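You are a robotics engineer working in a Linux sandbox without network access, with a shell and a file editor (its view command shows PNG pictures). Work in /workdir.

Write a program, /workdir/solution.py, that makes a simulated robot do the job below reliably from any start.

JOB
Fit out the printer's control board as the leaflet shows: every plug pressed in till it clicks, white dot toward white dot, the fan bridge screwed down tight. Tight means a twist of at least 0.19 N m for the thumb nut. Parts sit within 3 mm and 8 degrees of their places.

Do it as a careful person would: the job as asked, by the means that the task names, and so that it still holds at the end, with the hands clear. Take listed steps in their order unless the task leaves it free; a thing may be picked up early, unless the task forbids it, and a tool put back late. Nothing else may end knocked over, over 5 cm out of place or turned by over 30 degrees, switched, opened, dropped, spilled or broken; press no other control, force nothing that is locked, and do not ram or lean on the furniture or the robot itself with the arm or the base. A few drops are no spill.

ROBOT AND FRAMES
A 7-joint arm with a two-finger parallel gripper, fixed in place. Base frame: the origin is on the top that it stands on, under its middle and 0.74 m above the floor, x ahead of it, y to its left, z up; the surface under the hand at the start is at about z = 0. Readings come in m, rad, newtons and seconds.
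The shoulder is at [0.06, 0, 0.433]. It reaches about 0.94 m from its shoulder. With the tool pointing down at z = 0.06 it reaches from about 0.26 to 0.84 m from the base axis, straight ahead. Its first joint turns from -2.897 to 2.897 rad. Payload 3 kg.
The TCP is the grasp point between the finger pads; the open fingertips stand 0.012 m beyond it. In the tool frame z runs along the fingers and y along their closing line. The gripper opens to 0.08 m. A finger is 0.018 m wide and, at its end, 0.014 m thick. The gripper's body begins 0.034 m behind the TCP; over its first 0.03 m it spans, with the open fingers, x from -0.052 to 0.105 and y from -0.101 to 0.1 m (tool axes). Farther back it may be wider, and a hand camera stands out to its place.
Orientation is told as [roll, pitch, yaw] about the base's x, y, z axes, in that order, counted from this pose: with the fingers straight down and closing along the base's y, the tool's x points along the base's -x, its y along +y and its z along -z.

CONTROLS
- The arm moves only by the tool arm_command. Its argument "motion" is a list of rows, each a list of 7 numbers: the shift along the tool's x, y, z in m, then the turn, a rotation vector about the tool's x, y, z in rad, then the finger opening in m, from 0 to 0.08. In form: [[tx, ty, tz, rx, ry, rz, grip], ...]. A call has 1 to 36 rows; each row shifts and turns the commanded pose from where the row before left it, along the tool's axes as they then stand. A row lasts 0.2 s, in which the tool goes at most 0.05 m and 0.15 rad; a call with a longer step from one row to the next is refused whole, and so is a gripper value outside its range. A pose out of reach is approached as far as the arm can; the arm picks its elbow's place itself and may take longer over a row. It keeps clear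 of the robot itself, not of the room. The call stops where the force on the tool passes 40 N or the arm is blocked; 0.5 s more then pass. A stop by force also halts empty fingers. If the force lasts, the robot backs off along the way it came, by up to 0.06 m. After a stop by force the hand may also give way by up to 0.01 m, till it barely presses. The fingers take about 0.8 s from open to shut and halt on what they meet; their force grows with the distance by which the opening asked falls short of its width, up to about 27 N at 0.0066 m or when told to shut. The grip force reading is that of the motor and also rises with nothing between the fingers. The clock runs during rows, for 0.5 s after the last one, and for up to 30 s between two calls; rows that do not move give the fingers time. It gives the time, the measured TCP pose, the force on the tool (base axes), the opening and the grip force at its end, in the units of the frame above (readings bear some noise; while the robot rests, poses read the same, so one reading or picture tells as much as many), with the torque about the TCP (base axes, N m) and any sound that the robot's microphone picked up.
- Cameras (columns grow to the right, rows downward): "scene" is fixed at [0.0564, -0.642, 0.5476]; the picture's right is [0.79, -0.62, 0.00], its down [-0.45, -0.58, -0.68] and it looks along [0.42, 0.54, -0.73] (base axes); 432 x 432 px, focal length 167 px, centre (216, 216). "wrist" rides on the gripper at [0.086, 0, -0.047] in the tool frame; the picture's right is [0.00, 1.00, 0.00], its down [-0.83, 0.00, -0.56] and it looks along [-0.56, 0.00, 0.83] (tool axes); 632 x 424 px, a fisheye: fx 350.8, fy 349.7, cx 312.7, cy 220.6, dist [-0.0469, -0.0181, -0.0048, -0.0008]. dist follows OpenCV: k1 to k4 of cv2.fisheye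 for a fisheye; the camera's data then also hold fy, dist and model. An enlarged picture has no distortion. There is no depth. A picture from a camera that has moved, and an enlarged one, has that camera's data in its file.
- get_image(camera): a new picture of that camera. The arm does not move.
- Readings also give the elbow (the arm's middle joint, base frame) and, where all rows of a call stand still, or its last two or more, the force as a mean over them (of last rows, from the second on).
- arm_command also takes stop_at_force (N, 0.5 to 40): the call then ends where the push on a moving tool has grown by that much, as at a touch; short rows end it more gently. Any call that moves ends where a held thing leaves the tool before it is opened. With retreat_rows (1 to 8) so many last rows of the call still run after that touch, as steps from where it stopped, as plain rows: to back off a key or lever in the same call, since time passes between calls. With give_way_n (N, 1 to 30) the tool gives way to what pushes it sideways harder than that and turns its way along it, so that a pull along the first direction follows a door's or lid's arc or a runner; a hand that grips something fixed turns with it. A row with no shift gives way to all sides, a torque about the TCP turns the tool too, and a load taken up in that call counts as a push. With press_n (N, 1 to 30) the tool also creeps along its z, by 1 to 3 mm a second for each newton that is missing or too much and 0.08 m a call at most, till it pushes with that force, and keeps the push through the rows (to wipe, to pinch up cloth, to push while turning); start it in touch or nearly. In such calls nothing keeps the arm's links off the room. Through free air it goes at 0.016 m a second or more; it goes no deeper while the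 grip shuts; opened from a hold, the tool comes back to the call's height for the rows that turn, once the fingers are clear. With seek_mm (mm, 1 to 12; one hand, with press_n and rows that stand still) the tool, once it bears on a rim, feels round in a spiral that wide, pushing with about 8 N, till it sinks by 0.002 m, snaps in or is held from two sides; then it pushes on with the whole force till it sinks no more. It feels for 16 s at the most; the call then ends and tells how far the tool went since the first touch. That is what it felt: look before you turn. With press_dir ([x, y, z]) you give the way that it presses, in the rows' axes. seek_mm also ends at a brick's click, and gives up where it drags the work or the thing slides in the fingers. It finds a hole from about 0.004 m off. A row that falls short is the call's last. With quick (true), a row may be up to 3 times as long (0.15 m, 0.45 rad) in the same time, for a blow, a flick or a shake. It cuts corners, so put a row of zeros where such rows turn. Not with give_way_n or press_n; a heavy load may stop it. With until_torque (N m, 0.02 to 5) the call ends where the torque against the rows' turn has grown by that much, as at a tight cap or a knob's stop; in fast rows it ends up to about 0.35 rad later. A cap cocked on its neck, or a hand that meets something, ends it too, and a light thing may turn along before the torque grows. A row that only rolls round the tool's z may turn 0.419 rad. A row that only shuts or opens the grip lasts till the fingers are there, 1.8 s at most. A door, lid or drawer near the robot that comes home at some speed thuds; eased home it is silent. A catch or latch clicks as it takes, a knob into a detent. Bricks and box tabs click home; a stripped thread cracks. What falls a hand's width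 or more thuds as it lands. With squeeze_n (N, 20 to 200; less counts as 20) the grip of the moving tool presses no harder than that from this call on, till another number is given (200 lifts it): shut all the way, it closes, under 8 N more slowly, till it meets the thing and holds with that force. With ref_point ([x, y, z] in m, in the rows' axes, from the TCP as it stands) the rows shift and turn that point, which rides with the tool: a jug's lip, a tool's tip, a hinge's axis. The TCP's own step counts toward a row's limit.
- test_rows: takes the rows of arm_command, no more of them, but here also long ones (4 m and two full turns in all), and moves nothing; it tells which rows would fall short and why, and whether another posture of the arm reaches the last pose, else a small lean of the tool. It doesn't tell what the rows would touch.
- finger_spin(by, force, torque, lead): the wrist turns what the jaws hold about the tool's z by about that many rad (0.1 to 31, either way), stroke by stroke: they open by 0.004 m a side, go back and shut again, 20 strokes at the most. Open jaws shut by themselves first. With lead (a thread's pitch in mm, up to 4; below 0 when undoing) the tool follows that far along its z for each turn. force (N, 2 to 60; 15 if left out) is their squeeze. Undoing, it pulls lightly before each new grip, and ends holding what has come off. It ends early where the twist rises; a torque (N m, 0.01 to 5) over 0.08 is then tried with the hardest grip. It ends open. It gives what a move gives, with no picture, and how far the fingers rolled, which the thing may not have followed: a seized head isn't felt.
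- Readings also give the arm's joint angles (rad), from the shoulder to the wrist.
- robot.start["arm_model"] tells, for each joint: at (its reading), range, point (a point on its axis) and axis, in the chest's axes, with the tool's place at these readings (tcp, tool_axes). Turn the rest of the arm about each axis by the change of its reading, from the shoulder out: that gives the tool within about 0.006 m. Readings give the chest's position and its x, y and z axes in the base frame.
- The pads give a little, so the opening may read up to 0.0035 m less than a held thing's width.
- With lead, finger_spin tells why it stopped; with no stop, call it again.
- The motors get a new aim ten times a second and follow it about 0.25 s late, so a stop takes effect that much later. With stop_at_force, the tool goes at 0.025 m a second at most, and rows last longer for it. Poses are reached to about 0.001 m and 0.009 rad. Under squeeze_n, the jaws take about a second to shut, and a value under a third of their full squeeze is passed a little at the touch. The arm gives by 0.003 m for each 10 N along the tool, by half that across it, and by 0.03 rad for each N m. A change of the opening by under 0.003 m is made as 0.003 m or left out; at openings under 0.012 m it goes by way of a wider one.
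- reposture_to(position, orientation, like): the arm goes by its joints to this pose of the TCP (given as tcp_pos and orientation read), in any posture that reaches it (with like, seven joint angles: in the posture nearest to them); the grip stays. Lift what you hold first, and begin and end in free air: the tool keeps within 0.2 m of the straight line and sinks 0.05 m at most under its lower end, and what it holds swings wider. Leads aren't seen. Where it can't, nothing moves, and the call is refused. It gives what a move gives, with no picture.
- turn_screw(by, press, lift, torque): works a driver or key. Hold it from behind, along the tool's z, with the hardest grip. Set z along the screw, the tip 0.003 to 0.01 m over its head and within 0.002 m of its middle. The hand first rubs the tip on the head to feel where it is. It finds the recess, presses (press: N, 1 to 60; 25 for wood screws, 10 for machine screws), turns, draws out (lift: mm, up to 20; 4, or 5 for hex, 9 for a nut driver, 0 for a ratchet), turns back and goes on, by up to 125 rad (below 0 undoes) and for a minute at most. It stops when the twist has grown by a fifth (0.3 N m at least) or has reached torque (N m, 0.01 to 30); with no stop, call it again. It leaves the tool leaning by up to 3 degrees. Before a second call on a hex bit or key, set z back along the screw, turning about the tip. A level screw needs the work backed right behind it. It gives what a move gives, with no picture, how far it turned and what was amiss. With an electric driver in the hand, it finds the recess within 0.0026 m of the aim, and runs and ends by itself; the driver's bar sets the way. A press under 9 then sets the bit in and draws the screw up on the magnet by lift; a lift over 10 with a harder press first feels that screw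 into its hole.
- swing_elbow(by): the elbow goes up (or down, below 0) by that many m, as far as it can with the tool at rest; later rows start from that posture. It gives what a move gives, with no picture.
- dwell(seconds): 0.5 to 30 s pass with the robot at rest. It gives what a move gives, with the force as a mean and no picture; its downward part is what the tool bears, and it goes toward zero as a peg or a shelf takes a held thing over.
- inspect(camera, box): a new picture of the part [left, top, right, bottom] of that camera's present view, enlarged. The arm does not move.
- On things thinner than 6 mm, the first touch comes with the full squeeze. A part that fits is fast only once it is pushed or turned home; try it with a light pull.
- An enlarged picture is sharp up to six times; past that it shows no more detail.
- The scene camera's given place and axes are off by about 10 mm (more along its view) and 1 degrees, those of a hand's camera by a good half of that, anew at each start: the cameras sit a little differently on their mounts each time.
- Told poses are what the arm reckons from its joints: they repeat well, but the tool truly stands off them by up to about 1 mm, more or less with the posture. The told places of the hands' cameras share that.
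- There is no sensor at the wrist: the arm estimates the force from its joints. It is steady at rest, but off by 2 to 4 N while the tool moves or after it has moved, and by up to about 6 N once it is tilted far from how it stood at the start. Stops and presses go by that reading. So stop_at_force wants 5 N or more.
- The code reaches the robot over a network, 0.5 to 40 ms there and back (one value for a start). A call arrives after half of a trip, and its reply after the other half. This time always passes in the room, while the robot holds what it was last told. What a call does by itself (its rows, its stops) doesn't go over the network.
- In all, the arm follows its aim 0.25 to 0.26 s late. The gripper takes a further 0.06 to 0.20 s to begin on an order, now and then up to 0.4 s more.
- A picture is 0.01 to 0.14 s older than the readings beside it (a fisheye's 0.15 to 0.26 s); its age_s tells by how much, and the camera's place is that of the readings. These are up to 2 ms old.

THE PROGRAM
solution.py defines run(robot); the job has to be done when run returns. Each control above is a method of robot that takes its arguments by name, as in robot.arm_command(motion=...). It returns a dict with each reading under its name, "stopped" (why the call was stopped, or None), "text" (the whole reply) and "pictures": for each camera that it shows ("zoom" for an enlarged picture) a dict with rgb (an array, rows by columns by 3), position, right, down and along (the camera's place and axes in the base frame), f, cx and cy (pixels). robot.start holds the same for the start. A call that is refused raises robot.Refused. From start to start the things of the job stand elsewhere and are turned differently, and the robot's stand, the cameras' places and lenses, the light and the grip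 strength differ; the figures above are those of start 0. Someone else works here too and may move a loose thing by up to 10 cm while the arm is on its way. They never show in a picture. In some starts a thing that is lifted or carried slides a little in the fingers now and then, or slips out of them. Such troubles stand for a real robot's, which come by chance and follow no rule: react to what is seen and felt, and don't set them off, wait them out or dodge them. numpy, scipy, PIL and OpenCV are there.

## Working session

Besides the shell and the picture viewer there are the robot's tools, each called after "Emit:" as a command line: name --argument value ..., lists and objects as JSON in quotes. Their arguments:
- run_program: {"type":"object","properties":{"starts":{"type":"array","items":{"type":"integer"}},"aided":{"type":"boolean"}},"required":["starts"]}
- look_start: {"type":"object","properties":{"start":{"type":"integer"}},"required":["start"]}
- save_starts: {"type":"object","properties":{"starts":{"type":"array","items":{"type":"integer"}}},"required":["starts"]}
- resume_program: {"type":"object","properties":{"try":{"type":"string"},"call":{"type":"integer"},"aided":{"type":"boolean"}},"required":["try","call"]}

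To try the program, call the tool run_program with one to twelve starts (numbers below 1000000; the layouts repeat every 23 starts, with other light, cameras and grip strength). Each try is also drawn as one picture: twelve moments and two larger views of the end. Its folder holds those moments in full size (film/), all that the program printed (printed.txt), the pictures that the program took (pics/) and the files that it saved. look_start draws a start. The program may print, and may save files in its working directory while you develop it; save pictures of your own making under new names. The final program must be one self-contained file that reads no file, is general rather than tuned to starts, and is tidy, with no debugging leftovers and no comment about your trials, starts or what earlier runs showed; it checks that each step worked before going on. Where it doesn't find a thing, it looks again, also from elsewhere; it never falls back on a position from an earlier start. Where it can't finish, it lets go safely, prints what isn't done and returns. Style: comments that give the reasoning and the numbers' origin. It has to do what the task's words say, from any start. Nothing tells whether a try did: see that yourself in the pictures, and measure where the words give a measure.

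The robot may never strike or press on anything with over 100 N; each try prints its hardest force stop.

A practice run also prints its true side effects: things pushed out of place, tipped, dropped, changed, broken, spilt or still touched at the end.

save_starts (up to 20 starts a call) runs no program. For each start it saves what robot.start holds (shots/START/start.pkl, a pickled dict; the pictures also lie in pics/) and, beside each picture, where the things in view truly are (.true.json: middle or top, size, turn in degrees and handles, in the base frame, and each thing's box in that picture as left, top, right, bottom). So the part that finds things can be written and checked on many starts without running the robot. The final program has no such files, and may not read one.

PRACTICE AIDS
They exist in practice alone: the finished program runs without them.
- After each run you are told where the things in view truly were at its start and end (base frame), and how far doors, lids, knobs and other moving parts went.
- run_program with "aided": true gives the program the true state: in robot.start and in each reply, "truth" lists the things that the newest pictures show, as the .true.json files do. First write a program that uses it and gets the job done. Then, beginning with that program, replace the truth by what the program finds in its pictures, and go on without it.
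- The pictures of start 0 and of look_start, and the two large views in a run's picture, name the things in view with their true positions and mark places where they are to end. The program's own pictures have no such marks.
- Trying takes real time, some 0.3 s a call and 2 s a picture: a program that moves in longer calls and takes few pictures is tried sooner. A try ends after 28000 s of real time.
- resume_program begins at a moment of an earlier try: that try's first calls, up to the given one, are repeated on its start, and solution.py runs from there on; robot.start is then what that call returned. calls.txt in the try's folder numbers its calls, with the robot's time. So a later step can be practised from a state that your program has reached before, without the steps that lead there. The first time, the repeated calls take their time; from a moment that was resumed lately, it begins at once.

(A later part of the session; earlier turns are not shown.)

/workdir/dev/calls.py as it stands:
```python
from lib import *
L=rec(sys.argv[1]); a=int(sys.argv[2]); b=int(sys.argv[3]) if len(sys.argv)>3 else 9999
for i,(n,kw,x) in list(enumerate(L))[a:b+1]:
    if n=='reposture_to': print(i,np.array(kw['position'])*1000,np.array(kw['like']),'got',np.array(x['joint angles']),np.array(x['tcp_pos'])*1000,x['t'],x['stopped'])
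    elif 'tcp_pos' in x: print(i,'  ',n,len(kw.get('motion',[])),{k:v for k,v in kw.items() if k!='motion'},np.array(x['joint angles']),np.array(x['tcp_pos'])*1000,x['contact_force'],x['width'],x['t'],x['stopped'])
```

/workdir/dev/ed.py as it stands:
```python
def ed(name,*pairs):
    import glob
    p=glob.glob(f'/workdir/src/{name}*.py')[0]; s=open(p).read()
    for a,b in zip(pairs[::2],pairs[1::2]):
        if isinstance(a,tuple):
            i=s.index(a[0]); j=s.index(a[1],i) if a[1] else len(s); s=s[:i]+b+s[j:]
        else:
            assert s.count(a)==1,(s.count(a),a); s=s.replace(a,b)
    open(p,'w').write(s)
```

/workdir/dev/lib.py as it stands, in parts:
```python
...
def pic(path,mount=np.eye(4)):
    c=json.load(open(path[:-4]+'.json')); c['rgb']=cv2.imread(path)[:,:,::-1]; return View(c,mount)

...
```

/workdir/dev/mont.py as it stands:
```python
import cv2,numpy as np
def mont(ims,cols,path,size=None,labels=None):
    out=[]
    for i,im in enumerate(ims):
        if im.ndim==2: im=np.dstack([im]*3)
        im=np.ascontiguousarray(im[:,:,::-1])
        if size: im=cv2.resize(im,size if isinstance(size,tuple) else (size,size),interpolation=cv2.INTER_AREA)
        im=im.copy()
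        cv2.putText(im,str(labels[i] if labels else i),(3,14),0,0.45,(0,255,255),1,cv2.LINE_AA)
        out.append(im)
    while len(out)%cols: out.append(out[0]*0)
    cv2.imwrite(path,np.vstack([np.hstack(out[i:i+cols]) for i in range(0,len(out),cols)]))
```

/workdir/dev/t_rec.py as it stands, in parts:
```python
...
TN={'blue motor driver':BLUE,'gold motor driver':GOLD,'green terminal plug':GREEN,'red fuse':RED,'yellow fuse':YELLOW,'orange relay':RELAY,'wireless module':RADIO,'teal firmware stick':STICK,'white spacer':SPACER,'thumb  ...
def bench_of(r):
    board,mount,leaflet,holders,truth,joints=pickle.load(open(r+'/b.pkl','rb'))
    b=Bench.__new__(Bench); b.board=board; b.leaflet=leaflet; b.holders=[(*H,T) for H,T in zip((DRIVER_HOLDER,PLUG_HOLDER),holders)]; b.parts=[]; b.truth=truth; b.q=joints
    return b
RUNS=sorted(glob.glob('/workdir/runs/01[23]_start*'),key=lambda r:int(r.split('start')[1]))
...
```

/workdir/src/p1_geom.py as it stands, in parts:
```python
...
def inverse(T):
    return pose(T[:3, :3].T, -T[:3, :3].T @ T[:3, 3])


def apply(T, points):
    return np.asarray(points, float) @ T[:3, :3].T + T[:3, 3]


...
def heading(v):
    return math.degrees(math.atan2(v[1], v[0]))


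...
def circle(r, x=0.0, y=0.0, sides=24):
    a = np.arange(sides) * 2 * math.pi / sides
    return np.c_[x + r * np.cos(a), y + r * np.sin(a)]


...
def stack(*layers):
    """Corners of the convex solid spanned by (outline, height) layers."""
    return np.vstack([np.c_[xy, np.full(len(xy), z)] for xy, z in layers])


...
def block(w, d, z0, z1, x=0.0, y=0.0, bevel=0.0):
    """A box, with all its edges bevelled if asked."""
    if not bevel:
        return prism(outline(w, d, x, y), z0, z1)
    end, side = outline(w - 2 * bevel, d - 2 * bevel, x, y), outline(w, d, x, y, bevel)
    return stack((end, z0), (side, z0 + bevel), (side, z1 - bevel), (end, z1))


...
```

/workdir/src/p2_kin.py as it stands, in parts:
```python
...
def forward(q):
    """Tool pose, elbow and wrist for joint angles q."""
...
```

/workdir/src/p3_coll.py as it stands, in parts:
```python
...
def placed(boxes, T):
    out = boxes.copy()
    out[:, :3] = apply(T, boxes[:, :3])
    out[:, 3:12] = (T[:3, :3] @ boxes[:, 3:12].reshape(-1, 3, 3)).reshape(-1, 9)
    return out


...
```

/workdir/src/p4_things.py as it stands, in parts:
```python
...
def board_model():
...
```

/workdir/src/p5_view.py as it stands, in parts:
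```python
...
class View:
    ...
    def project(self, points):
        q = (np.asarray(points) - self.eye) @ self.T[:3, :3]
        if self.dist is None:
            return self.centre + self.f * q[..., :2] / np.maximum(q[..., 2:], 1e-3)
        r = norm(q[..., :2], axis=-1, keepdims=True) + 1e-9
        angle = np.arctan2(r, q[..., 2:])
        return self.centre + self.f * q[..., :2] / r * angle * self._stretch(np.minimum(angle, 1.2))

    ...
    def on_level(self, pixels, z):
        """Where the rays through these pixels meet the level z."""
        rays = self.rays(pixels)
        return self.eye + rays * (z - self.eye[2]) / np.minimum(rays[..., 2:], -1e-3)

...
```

View /workdir/pics/a.jpg

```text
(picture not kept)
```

```bash
cd /workdir/dev && python - <<'EOF'
from t_rec import *
for r in RUNS:
    b=bench_of(r); B=inverse(b.board)
    P=np.array([apply(B,np.array(t['centre'])*1000) for t in b.truth if t['name'] in TN])
    print(r.split('start')[1],'parts',P.min(0)[:2].round(),P.max(0)[:2].round(),'shoulder',apply(B,SHOULDER)[:2].round(),'yaw',round(heading(b.board[:3,0])),'leaflet',(B@b.leaflet)[:2,3].round(),round(heading((B@b.leaflet)[:3,0])))
ims=[cv2.imread(glob.glob(f'/workdir/shots/{s}/pics/*scene.png')[0])[:,:,::-1] for s in range(23)]
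mont(ims,6,'/workdir/pics/a.jpg',300,[str(s) for s in range(23)])
EOF
```

```text
0 parts [-347. -306.] [367. 159.] shoulder [-458.  -58.] yaw -45 leaflet [ 96. 165.] 11
1 parts [-405. -240.] [355. 206.] shoulder [-441. -299.] yaw 0 leaflet [ 94. 118.] -18
2 parts [-233. -321.] [382. 140.] shoulder [-407. -156.] yaw -45 leaflet [-133.  171.] -2
3 parts [-251. -283.] [386. 118.] shoulder [-338. -301.] yaw 0 leaflet [ 86. 183.] -2
4 parts [-239. -293.] [360. 135.] shoulder [-407. -208.] yaw -45 leaflet [ 85. 187.] 6
5 parts [-277. -236.] [436. 123.] shoulder [ 508. -204.] yaw -135 leaflet [-43. 185.] 10
6 parts [-413. -255.] [410.  90.] shoulder [-339. -301.] yaw 0 leaflet [ 20. 172.] 13
7 parts [-257. -249.] [339. 110.] shoulder [-450. -188.] yaw -90 leaflet [-106.  164.] 5
8 parts [-246. -264.] [384. 166.] shoulder [-407. -160.] yaw -45 leaflet [-33. 213.] 2
9 parts [-253. -237.] [348. 137.] shoulder [-441. -150.] yaw 0 leaflet [ 58. 184.] -5
10 parts [-426. -305.] [329. 191.] shoulder [-451. -140.] yaw -90 leaflet [133. 178.] 10
11 parts [-361. -275.] [369. 165.] shoulder [-458. -207.] yaw -45 leaflet [ 56. 200.] -1
12 parts [-278. -292.] [330. 109.] shoulder [490. 152.] yaw 180 leaflet [ 15. 181.] -8
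13 parts [-278. -306.] [355. 134.] shoulder [ 458. -256.] yaw -135 leaflet [ 65. 130.] -4
14 parts [-301. -314.] [436. 186.] shoulder [ 357. -261.] yaw -135 leaflet [-12. 176.] -2
15 parts [-276. -307.] [415. 188.] shoulder [ 458. -258.] yaw -135 leaflet [ 81. 157.] -12
16 parts [-267. -277.] [364. 185.] shoulder [ 358. -258.] yaw -135 leaflet [101. 181.] -9
17 parts [-175. -302.] [452. 110.] shoulder [ 558. -257.] yaw -135 leaflet [ -1. 163.] -7
18 parts [-370. -227.] [369. 150.] shoulder [-440. -301.] yaw 0 leaflet [-54. 128.] 0
19 parts [-320. -250.] [330. 138.] shoulder [-440. -150.] yaw 0 leaflet [-45. 186.] 4
20 parts [-255. -249.] [374. 105.] shoulder [489. 150.] yaw 180 leaflet [ 44. 196.] -1
21 parts [-356. -275.] [370. 147.] shoulder [-450. -192.] yaw -90 leaflet [-30. 190.] -1
22 parts [-200. -270.] [384. 106.] shoulder [-439. -200.] yaw 0 leaflet [-75. 180.] 13
```

View /workdir/pics/a.jpg

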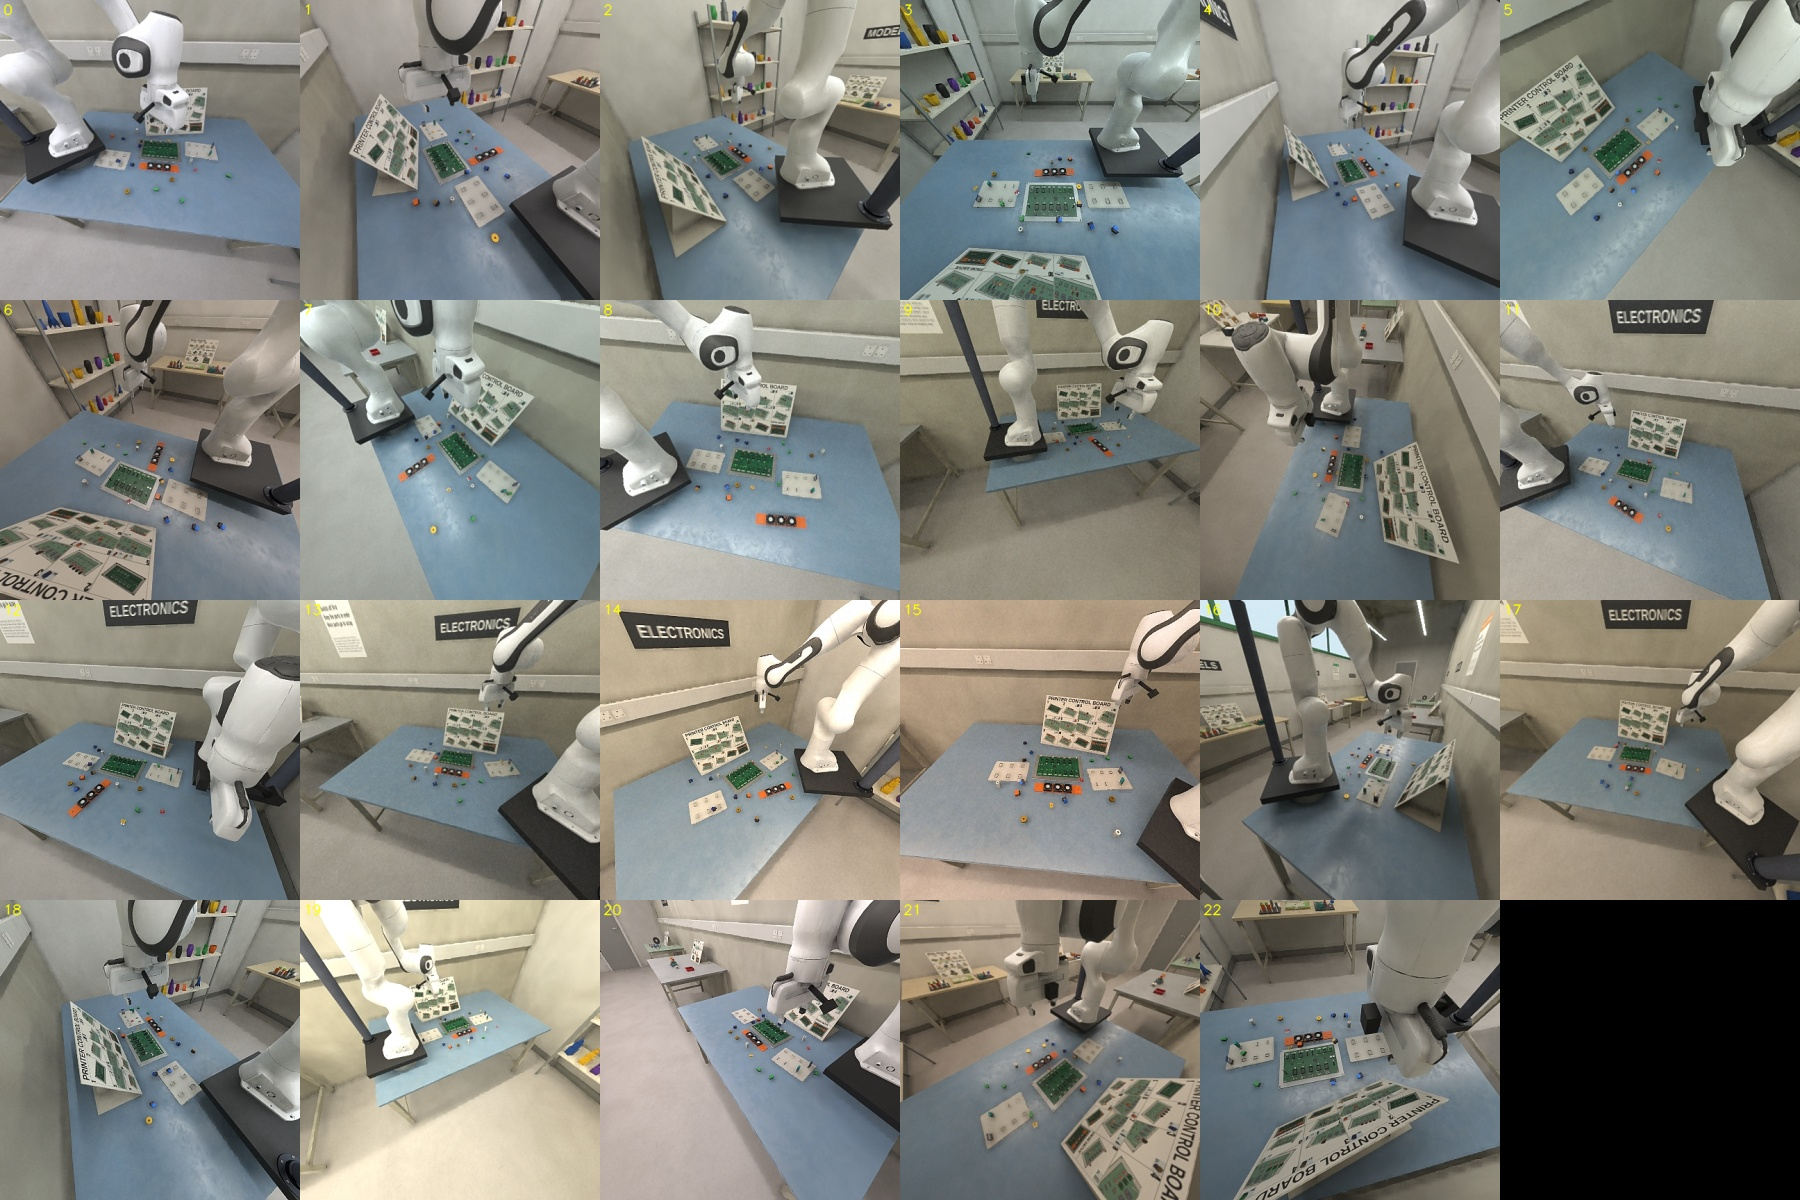

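```bash
cd /workdir/dev && cat > t_pole.py <<'EOF'
from lib import *
V=[pic(glob.glob(f'/workdir/shots/{s}/pics/*scene.png')[0]) for s in (9,16,19,7,2,3)]
def m(v):
    r=v.smooth; return ((r[...,2]>1.1*r[...,0])&(r.max(-1)<95)).astype(np.float32)
M=[m(v) for v in V]; best=[]
for x in range(-450,0,5):
    for y in range(-200,350,5):
        P=np.array([(x,y,z) for z in range(150,700,20)],float); s=0
        for v,k in zip(V[:4],M):
            u=v.project(P).astype(np.float32); s+=cv2.remap(cv2.blur(k,(15,15)),u[None],None,1).mean()
        best.append((s,x,y))
best.sort(); print(best[-4:])
_,x,y=best[-1]; ims=[]
for v in V:
    im=v.rgb.copy()
    for u in v.project(np.vstack([stack((circle(30,x,y,12),z)) for z in range(103,1000,100)])): cv2.circle(im,tuple(int(a) for a in np.clip(u,-9,999)),1,(255,0,0),-1)
    for u in v.project(block(447,352,103,103,-76.5,46)): cv2.circle(im,tuple(int(a) for a in np.clip(u,-9,999)),2,(255,255,0),-1)
    ims.append(im)
mont(ims,3,'/workdir/pics/a.jpg',432,['']*6)
print(forward(np.array([2.3,.8,-.76,2.31,.06,.3,.66]))[1],forward(np.array([2.06,.73,-.57,2.16,.06,.3,.66]))[1])
EOF
python t_pole.py
```

```text
[(np.float32(2.127571), -75, -195), (np.float32(2.1281073), -80, -170), (np.float32(2.12871), -75, -185), (np.float32(2.1372292), -75, -190)]
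[-76.41 237.98 610.26] [-24.05 252.62 622.16]
```

View /workdir/pics/a.jpg

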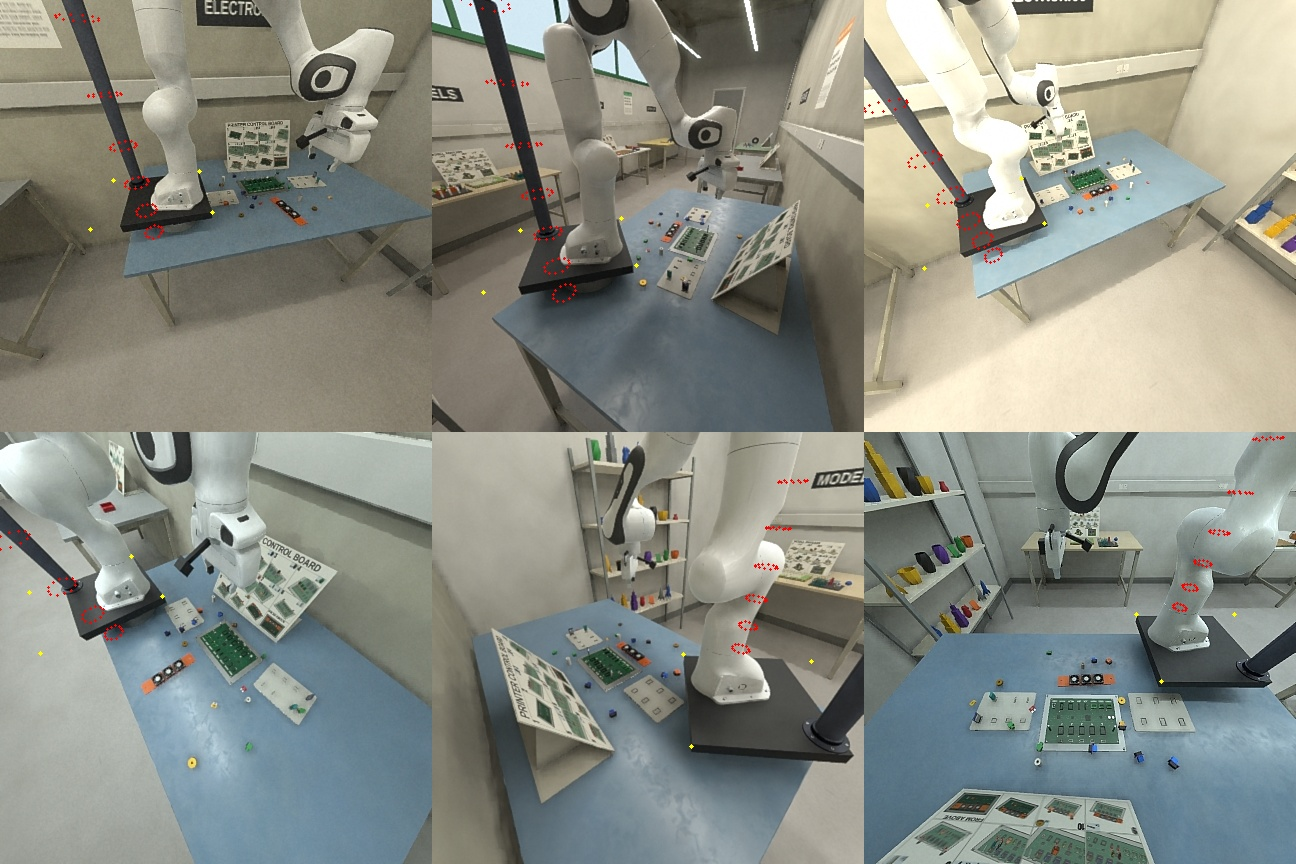

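```bash
cd /workdir/dev && python - <<'EOF'
from lib import *
V=[pic(glob.glob(f'/workdir/shots/{s}/pics/*scene.png')[0]) for s in (9,16,19,7,2,3)]
for v,u in zip(V,[(135,184),(547-432,233),(964-864,202),(69,587-432),(828-432,737-432),(1250-864,671-432)]): print(v.on_level(u,106).round())
print(V[5].on_level([(1270-864,684-432),(1208-864,617-432)],103).round(), V[4].on_level([(852-432,756-432)],103).round())
EOF
```

```text
[-184.  159.  106.]
[-183.  167.  106.]
[-147.  167.  106.]
[-156.  157.  106.]
[-174.  171.  106.]
[-152.  182.  106.]
[[-184.  228.  103.]
 [-170. -112.  103.]] [[-201.  212.  103.]]
```

```bash
cd /workdir/dev && python - <<'EOF'
from ed import ed
ed('p3',"the arm's own trunk.","the arm's own trunk; its mast.","box((60, 0, 100), (60, 0, 440), 75)])","""box((60, 0, 100), (60, 0, 440), 75),
                  box((-165, 168, 100), (-165, 168, 2000), 55)])""")
ed('p4','''BOARD, BOARD_BOXES = board_model()
''','''BOARD, BOARD_BOXES = board_model()
WALL = np.array([box((-2000, 390, 0), (2000, 900, 2000))])      # behind the leaflet, with its cable trunk
''')
ed('p8','''            return np.vstack([UNSEEN_ROOM, STAND])
        return np.vstack([TABLE, STAND, placed(BOARD_BOXES, self.board), placed(LEAFLET_BOXES, self.leaflet),
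                          *[placed(boxes, T) for _, boxes, T in self.holders]])''','''            return np.vstack([UNSEEN_ROOM, STAND])
        return np.vstack([TABLE, STAND, placed(np.vstack([BOARD_BOXES, WALL]), self.board),
                          placed(LEAFLET_BOXES, self.leaflet), *[placed(boxes, T) for _, boxes, T in self.holders]])''',
'''        self.bare |= (votes > 0).mean(1) > 0.9
''','''        x, y, _ = apply(inverse(self.board), self.grid).T
        self.bare |= ((votes > 0).mean(1) > 0.9) & (abs(x) < 480) & (-330 < y) & (y < 120)     # clear of edge and wall
''')
EOF
```

```text
(no output)
```

Emit:
run_program --starts '[0,3]' --aided true

```text
start 0: the program ran to its end; ended at 281 s after 242 calls; force stops 0; side effects: none; picture: runs/016_start0/film.png
truly, at the start (base frame, m): fan bridge middle [0.331, -0.376, 0.007], turned -45.0 degrees; white spacer middle [0.411, -0.045, 0.017], turned -120.0 degrees; white spacer middle [0.495, -0.465, 0.017], turned 52.0 degrees; blue motor driver middle [0.222, -0.271, 0.008], turned 120.0 degrees; blue motor driver middle [0.339, -0.178, 0.011], turned 153.0 degrees; blue motor driver middle [0.293, -0.046, 0.008], turned -70.0 degrees; blue motor driver middle [0.171, -0.203, 0.014], turned -59.0 degrees; gold motor driver middle [0.371, -0.142, 0.009], turned 135.0 degrees; green terminal plug middle [0.233, -0.466, 0.008], turned 148.0 degrees; green terminal plug middle [0.577, -0.649, 0.008], turned -82.0 degrees; green terminal plug middle [0.288, -0.58, 0.008], turned -158.0 degrees; red fuse middle [0.477, -0.518, 0.003], turned -81.0 degrees; yellow fuse middle [0.536, -0.25, 0.003], turned 57.0 degrees; orange relay middle [0.245, 0.028, 0.009], turned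 149.0 degrees; wireless module middle [0.694, -0.477, 0.026], turned -50.0 degrees; teal firmware stick middle [0.625, -0.502, 0.027], turned -50.0 degrees
truly, at the end (base frame, m): fan bridge middle [0.331, -0.376, 0.007], turned -45.0 degrees; white spacer middle [0.411, -0.045, 0.017], turned -120.0 degrees; white spacer middle [0.495, -0.465, 0.017], turned 52.0 degrees; blue motor driver middle [0.222, -0.271, 0.008], turned 120.0 degrees; blue motor driver middle [0.404, -0.213, 0.023], turned -45.0 degrees; blue motor driver middle [0.293, -0.046, 0.008], turned -70.0 degrees; blue motor driver middle [0.171, -0.203, 0.014], turned -59.0 degrees; gold motor driver middle [0.371, -0.142, 0.009], turned 135.0 degrees; green terminal plug middle [0.331, -0.246, 0.022], turned -45.0 degrees; green terminal plug middle [0.577, -0.649, 0.008], turned -82.0 degrees; green terminal plug middle [0.288, -0.58, 0.008], turned -158.0 degrees; red fuse middle [0.387, -0.302, 0.026], turned -47.0 degrees; orange relay middle [0.423, -0.338, 0.023], turned -45.0 degrees; wireless module middle [0.694, -0.477, 0.026], turned -50.0 degrees; teal firmware stick middle [0.463, -0.378, 0.032], turned -47.0 degrees; thumb nut middle [0.118, -0.389, 0.007], turned 56.0 degrees

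start 3: the program ran to its end; ended at 54 s after 49 calls; force stops 0; side effects: none; picture: runs/016_start3/film.png
truly, at the start (base frame, m): fan bridge middle [0.383, 0.151, 0.007], turned 3.0 degrees; white spacer middle [0.395, 0.092, 0.017], turned 43.0 degrees; white spacer middle [0.517, 0.418, 0.017], turned 123.0 degrees; blue motor driver middle [0.368, 0.383, 0.012], turned 175.0 degrees; blue motor driver middle [0.348, 0.058, 0.008], turned -81.0 degrees; blue motor driver middle [0.239, 0.401, 0.008], turned 105.0 degrees; blue motor driver middle [0.148, 0.414, 0.008], turned -130.0 degrees; gold motor driver middle [0.274, 0.321, 0.012], turned -93.0 degrees; green terminal plug middle [0.546, 0.017, 0.008], turned 0.0 degrees; green terminal plug middle [0.521, 0.378, 0.012], turned 17.0 degrees; green terminal plug middle [0.62, 0.323, 0.014], turned 139.0 degrees; red fuse middle [0.566, 0.269, 0.009], turned -174.0 degrees; yellow fuse middle [0.785, 0.244, 0.003], turned -28.0 degrees; orange relay middle [0.285, 0.064, 0.009], turned 125.0 degrees; wireless module middle [0.73, 0.305, 0.026], turned 0.0 degrees; teal firmware stick middle [0.705, 0.235, 0.027], turned 0.0 degrees
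truly, at the end (base frame, m): fan bridge middle [0.383, 0.151, 0.007], turned 3.0 degrees; white spacer middle [0.517, 0.418, 0.017], turned 123.0 degrees; blue motor driver middle [-0.02, 0.432, 0.013], turned -123.0 degrees; blue motor driver middle [0.239, 0.401, 0.008], turned 105.0 degrees; blue motor driver middle [0.148, 0.414, 0.008], turned -130.0 degrees; gold motor driver middle [0.274, 0.321, 0.012], turned -93.0 degrees; green terminal plug middle [0.521, 0.378, 0.012], turned 17.0 degrees; green terminal plug middle [0.62, 0.323, 0.014], turned 139.0 degrees; orange relay middle [0.285, 0.064, 0.009], turned 125.0 degrees; wireless module middle [0.73, 0.305, 0.026], turned 0.0 degrees; teal firmware stick middle [0.705, 0.235, 0.027], turned 0.0 degrees; thumb nut middle [0.262, 0.238, 0.007], turned 9.0 degrees; thumb nut middle [0.712, 0.168, 0.007], turned 48.0 degrees; driver holder middle [0.14, 0.27, 0.006], turned 0.0 degrees
```

```bash
cd /workdir; for s in 0; do echo == $s; sed -n '/ plan /,$p' runs/016_start$s/log.txt | grep -v '^\(t:\|tcp_pos\|orient\|contact_f\|wrist_t\|width\|finger_f\|joint\|elbow\|chest\)' | cut -c1-260 | head -90; done; tail -3 runs/016_start3/log.txt
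```

```text
== 0
[32 c41] plan blue driver purpose=lay cost=11.48 lean=0 width=22.9 opening=32.9 tcp=[10.22 -3.52 11.45] up=[-0.13 -0.17 -0.98] d=[437.8   43.31]
[33 c45] refit blue driver [ 339.  -178.9   10.9] up [ 0.94 -0.3  -0.16] ratings=[1.43 1.43] dot=0 change=[-0.56  0.42 -0.21  1.07  1.32  0.04] settle=0.12
[34 c45] plan blue driver purpose=lay cost=11.28 lean=0 width=22.9 opening=32.9 tcp=[10.01 -2.81 11.45] up=[-0.11 -0.16 -0.98] d=[1.18 1.68]
[35 c47] down  stopped=None off=[-0.49  0.03  0.47] force=[-0.1 -1.9 -0.5]
[36 c48] grip  width=22.2 want=22.9 force=[ 0.2 -1.4 -1.1] ff=26.6
[37 c54] held blue driver [ 132.6 -471.    23.4] up [1.   0.05 0.01] ratings=[1.27] change=[-0.12  0.99 -0.78 -0.78 -2.63 -0.72]
[38 c55] set  lean=0 stopped=None off=[-0.09 -0.01  0.54] force=[-1.   0.   3.4]
[39 c57] plan blue driver purpose=stand cost=6.72 lean=0 width=13.7 opening=29.7 tcp=[10.95 -1.   23.97] up=[ 0.81  0.   -0.59] d=[ 20.19 112.33]
[40 c63] refit blue driver [ 131.9 -470.1    8.5] up [ 1.   -0.01 -0.09] ratings=[1.67 1.67] dot=0 change=[-0.97  0.    1.3   2.98 -4.19 -1.52] settle=-0.4
[41 c63] plan blue driver purpose=stand cost=6.6 lean=4 width=13.6 opening=29.6 tcp=[11.6  -1.   24.34] up=[ 0.8   0.01 -0.6 ] d=[2.41 1.7 ]
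[42 c65] down  stopped=None off=[-0.06  0.01  0.57] force=[ 1.  -0.1 -1. ]
[43 c66] grip  width=13.1 want=13.6 force=[ 0.9 -0.3 -1. ] ff=26.9
[44 c71] held blue driver [ 141.6 -462.6   25.7] up [0.08 0.01 1.  ] ratings=[1.74] change=[ 1.66  0.51  0.36  0.41  0.79 -0.02]
[45 c72] set  lean=3 stopped=None off=[0.08 0.09 0.68] force=[-0.8 -1.1  0. ]
[46 c74] plan blue driver purpose=fit cost=0.45 lean=0 width=13.7 opening=29.7 tcp=[ 0.   -1.   23.55] up=[-0.  0. -1.] d=[22.09 39.71]
[47 c80] refit blue driver [ 141.6 -464.8   12. ] up [-0.04  0.01  1.  ] ratings=[1.64 1.64] dot=1 change=[ 0.29 -1.56  0.57  1.76 -1.38  1.93] settle=-0.27
[48 c80] plan blue driver purpose=fit cost=0.3 lean=0 width=13.7 opening=29.7 tcp=[ 0.   -1.   23.55] up=[-0.04 -0.01 -1.  ] d=[2.41 2.95]
[49 c82] down  stopped=None off=[ 0.14  0.08 -0.27] force=[ 0.3 -2.4  0.1]
[50 c83] grip  width=13.1 want=13.7 force=[ 0.  -2.5  0.4] ff=26.7
[51 c88] held blue driver [ 403.3 -212.8   36.4] up [0.04 0.01 1.  ] ratings=[1.67] change=[-0.86  0.77  1.42  0.31  2.42  0.33]
[52 c88] lineup blue driver [ 403.3 -212.8   36.4] up [0.04 0.01 1.  ] score=0.69 board=[-0.2  -0.2  -0.48 -0.04 -0.08  0.06] off=[ 0.25 -0.39 -5.53  1.39  1.85  0.44]
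[53 c90] held blue driver [ 403.7 -213.3   31.1] up [-0.01  0.    1.  ] ratings=[1.73] change=[-0.36 -0.26 -0.21  0.04 -0.72  0.2 ]
[54 c90] lineup blue driver [ 403.7 -213.3   31.1] up [-0.01  0.    1.  ] score=0.74 board=[-0.72  0.11  0.52  0.   -0.04  0.05] off=[-0.17 -0.05  0.81 -0.58 -0.5   0.11]
[55 c91] enter  stopped=stopped in row 8: the force on the tool changed by as much as was asked; the commanded pose now lies on the row's line, as far along as the tool got off=[0.48 0.2  0.87] force=[-1.8 -0.2  1.8] text=t: 103.5
stopped in row 8: the force on the tool changed by as much as was asked; the commanded pose now lies on the row's line, as far along as the tool got
[56 c92] press  stopped=None off=[ 0.18 -0.1  -0.43] force=[-9.3  4.7 32. ] text=t: 106.0
mean force: [-7.99, 3.98, 27.33]
heard: snap
[57 c93] held blue driver [ 404.6 -214.9   21.3] up [ 0.2  -0.02  0.98] ratings=[1.41] change=[ 4.05  0.71 -0.03 -1.33 11.28 -2.33]
[58 c96] refit blue driver [ 404.7 -214.8   23.6] up [0.19 0.01 0.98] ratings=[1.42 1.42] dot=1 change=[ 2.23 -2.92  2.52 -7.11 -8.46  1.19] settle=-1.33
[59 c96] seated  off=[ 2.23 -2.92  2.52 -7.11 -8.46  1.19]
[60 c96] plan green plug purpose=stand cost=6.32 lean=2 width=15.1 opening=31.1 tcp=[ 9.11 -0.05 22.19] up=[ 0.78  0.01 -0.63] d=[303.77 168.45]
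[61 c102] refit green plug [ 232.7 -466.2    7.5] up [-1.   -0.    0.01] ratings=[1.82 1.82] dot=0 change=[ -1.87   0.37  -0.02 151.72 -93.96   0.41] settle=0.0
[62 c102] plan green plug purpose=stand cost=5.91 lean=1 width=15.1 opening=31.1 tcp=[-8.57 -0.05 23.92] up=[ 0.77 -0.   -0.63] d=[0.99 1.01]
[63 c104] down  stopped=None off=[-0.51 -0.14 -0.01] force=[-2.9  0.2  1.7]
[64 c105] grip  width=14.2 want=15.1 force=[-2.8 -0.1  2.1] ff=27.1
[65 c110] held green plug [ 192.9 -367.2   25.7] up [ 0.03 -0.    1.  ] ratings=[1.65] change=[ 0.49  0.91  0.77 -0.96 -2.77 -1.05]
[66 c111] set  lean=0 stopped=None off=[-0.17 -0.35  0.35] force=[-1.7 -1.1  1.1]
[67 c113] plan green plug purpose=fit cost=0.88 lean=0 width=15.1 opening=31.1 tcp=[ 0.   -0.05 22.05] up=[-0. -0. -1.] d=[20.31 36.01]
[68 c119] refit green plug [ 193.8 -367.5   10.7] up [0.01 0.01 1.  ] ratings=[1.71 1.71] dot=1 change=[  0.5   -1.14  -0.2   -0.66   0.99 177.58] settle=0.27
[69 c119] plan green plug purpose=fit cost=0.48 lean=0 width=15.1 opening=31.1 tcp=[ 0.   -0.05 22.05] up=[ 0.01 -0.01 -1.  ] d=[1.42 1.65]
[70 c121] down  stopped=None off=[-0.03 -0.3   0.16] force=[ 0.5 -1.6 -0.2]
[71 c122] grip  width=14.2 want=15.1 force=[ 0.2 -1.6 -0.4] ff=27.1
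[72 c127] held green plug [ 329.9 -246.3   36.8] up [0.   0.01 1.  ] ratings=[1.63] change=[-0.78  0.52  0.04  0.53 -0.27  0.14]
[73 c127] lineup green plug [ 329.9 -246.3   36.8] up [0.   0.01 1.  ] score=0.61 board=[-0.92  0.24 -0.02 -0.01 -0.05  0.01] off=[ 0.35 -0.06 -5.9  -0.49  0.48  0.22]
[74 c129] held green plug [ 330.6 -246.8   29.9] up [-0.  0.  1.] ratings=[1.6] change=[ 0.3  -0.12  0.16  0.17 -0.01  0.26]
[75 c129] lineup green plug [ 330.6 -246.8   29.9] up [-0.  0.  1.] score=0.67 board=[ 0.08 -0.29 -0.85 -0.   -0.06 -0.01] off=[ 0.79 -0.05  0.12 -0.08 -0.02  0.18]
[76 c131] held green plug [ 331.1 -247.1   30. ] up [0. 0. 1.] ratings=[1.6] change=[-0.13  0.31 -0.11 -0.16  0.15 -0.18]
[77 c131] lineup green plug [ 331.1 -247.1   30. ] up [0. 0. 1.] score=0.67 board=[-1.    0.27  0.22  0.04 -0.03  0.  ] off=[-0.81  0.89  1.17  0.1   0.08  0.02]
[78 c133] enter  stopped=stopped in row 7: the force on the tool changed by as much as was asked; the commanded pose now lies on the row's line, as far along as the tool got off=[ 0.78 -0.76  5.23] force=[ 2.1 -2.4  0. ] text=t: 154.2
stopped in row 7: the force on the tool changed by as much as was asked; the commanded pose now lies on the row's line, as far along as the tool got
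[79 c134] press  stopped=None off=[ 0.48 -0.96  0.73] force=[-4.3  1.7 30.3] text=t: 156.7
mean force: [-3.36, 0.99, 25.13]
heard: snap
[80 c135] held green plug [ 333.2 -249.3   23.3] up [0.02 0.02 1.  ] ratings=[1.28] change=[ 3.28 -0.34 -1.36  0.86  0.94  0.06]
[81 c138] refit green plug [ 329.9 -246.8   22.8] up [0.01 0.03 1.  ] ratings=[1.33 1.33] dot=1 change=[-1.17 -0.18  2.06  0.71 -1.47 -0.16] settle=-1.96
[82 c138] seated  off=[-1.17 -0.18  2.06  0.71 -1.47 -0.16]
[83 c138] plan red fuse purpose=lay cost=13.62 lean=0 width=19.0 opening=29.0 tcp=[-12.3   0.    9.5] up=[ 0.04  0.07 -1.  ] d=[308.87  35.97]
[84 c144] refit red fuse [ 476.5 -518.2    1.9] up [-1. -0. -0.] ratings=[1.74 1.74] dot=0 change=[-1.49 -0.16 -1.82  2.61 -3.74 -0.23] settle=0.81
[85 c144] plan red fuse purpose=lay cost=11.47 lean=0 width=19.0 opening=35.0 tcp=[-11.3   0.    9.5] up=[ 0. -0. -1.] d=[4.74 4.62]
[86 c146] down  stopped=None off=[-0.28 -0.31  0.01] force=[-0.8 -1.2  1.4]
[87 c147] grip  width=17.9 want=19.0 force=[-0.8 -1.1  1.6] ff=27.7
[88 c152] held red fuse [ 384.6 -542.1   17.7] up [-1.  0.  0.] ratings=[1.66] change=[-0.35 -0.14  0.04 -0.01 -0.07  0.05]
[89 c153] set  lean=0 stopped=None off=[ 0.29 -0.27  0.51] force=[-0.4 -0.2  0.5]
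[90 c155] plan red fuse purpose=fit cost=8.69 lean=4 width=19.0 opening=35.0 tcp=[-13.38   0.    18.88] up=[ 0.78 -0.   -0.63] d=[24.7 51. ]
[91 c161] refit red fuse [ 384.6 -542.3    2.1] up [-1.    0.01  0.03] ratings=[1.77 1.77] dot=0 change=[ 0.74 -0.02 -0.87  1.05 -1.66  0.21] settle=0.6
[92 c161] plan red fuse purpose=fit cost=8.74 lean=5 width=19.0 opening=29.0 tcp=[-13.29   0.    16.38] up=[ 0.76  0.01 -0.66] d=[2.17 1.89]
[93 c163] down  stopped=None off=[-0.1   0.01  0.41] force=[-1.9 -2.1  1. ]
[94 c164] grip  width=17.8 want=19.0 force=[-1.6 -2.2  0.7] ff=27.1
[95 c170] held red fuse [ 386.6 -302.8   32.7] up [-0.11  0.    0.99] ratings=[1.59] change=[ 0.41  0.87  0.69 -0.09  1.31  0.21]
[96 c170] lineup red fuse [ 386.6 -302.8   32.7] up [-0.11  0.    0.99] score=0.44 board=[-0.28 -0.5  -2.01 -0.19 -0.23 -0.06] off=[ 0.32 -0.01 -6.38  0.84  0.41  0.01]
[97 c172] held red fuse [ 387.  -302.7   26.4] up [-0.05 -0.01  1.  ] ratings=[1.38] change=[-0.27 -0.28  0.21 -0.81 -2.46 -1.34]
[98 c172] lineup red fuse [ 387.  -302.7   26.4] up [-0.05 -0.01  1.  ] score=0.0 board=[0. 0. 0. 0. 0. 0.] off=[ 0.55 -0.15  1.95 -1.73 -1.36 -1.5 ]
[99 c174] held red fuse [ 386.8 -302.7   28.3] up [-0.08 -0.    1.  ] ratings=[1.56] change=[ 0.09  0.25  0.13  0.14 -0.26  0.34]
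[100 c174] lineup red fuse [ 386.8 -302.7   28.3] up [-0.08 -0.    1.  ] score=0.59 board=[-0.62  0.3   0.53 -0.06 -0.24 -0.07] off=[-0.07  0.48  0.6  -0.32 -0.45  0.34]
[101 c175] enter  stopped=stopped in row 5: the force on the tool changed by as much as was asked; the commanded pose now lies on the row's line, as far along as the tool got off=[-0.24 -0.44  4.69] force=[-2.3 -0.6  0.9] text=t: 199.3
stopped in row 5: the force on the tool changed by as much as was asked; the commanded pose now lies on the row's line, as far along as the tool got
[102 c176] held red fuse [ 386.5 -302.5   25. ] up [-0.1  -0.    0.99] ratings=[1.61] change=[ 0.03 -0.17 -0.22  0.26  0.87  0.25]
[103 c179] refit red fuse [ 386.2 -301.8   26.1] up [-0.1  0.   1. ] ratings=[1.59 1.59] dot=0 change=[-1.08  0.6   6.84 -4.01 -3.78 -0.67] settle=-0.78
[104 c179] seated  off=[-1.08  0.6   6.84 -4.01 -3.78 -0.67]
[105 c179] plan relay purpose=stand cost=6.15 lean=1 width=22.0 opening=38.0 tcp=[ 7.71  0.   23.85] up=[ 0.77  0.01 -0.63] d=[360.41 167.29]
[106 c184] refit relay [244.9  27.5   7.7] up [ 1.   -0.01  0.02] ratings=[1.68 1.68] dot=0 change=[ 0.24  1.73 -1.11  0.06 -0.79  0.03] settle=1.0
[107 c184] plan relay purpose=stand cost=5.83 lean=2 width=22.0 opening=38.0 tcp=[10.04  0.   21.96] up=[ 0.77  0.01 -0.64] d=[3.31 0.79]
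[108 c186] down  stopped=None off=[-0.01  0.09  0.47] force=[-2.4  0.   0.7]
[109 c187] grip  width=21.4 want=22.0 force=[-2.4 -0.1  0.8] ff=26.8
[110 c193] held relay [ 192.7 -365.4   26.3] up [0.04 0.   1.  ] ratings=[1.69] change=[0.53 0.84 0.31 0.96 0.66 1.33]
[111 c194] set  lean=2 stopped=None off=[0.2  0.55 0.29] force=[-0.5 -1.3  0.6]
[112 c196] plan relay purpose=fit cost=0.33 lean=0 width=22.0 opening=38.0 tcp=[ 0.    0.   20.85] up=[-0.  0. -1.] d=[18.23 37.56]
[113 c202] refit relay [ 193.8 -366.3   11.2] up [0.02 0.   1.  ] ratings=[1.77 1.77] dot=1 change=[ 0.47 -0.08 -0.71 -1.13 -0.03  1.25] settle=0.81
[114 c202] plan relay purpose=fit cost=0.18 lean=0 width=22.0 opening=38.0 tcp=[ 0.    0.   20.85] up=[ 0.02 -0.   -1.  ] d=[0.96 1.63]
  File "/workdir/src/p7_arm.py", line 171, in follow
    raise Mishap(stopped)
lib.Mishap: the held thing left the tool; the commanded pose is now the measured one
```

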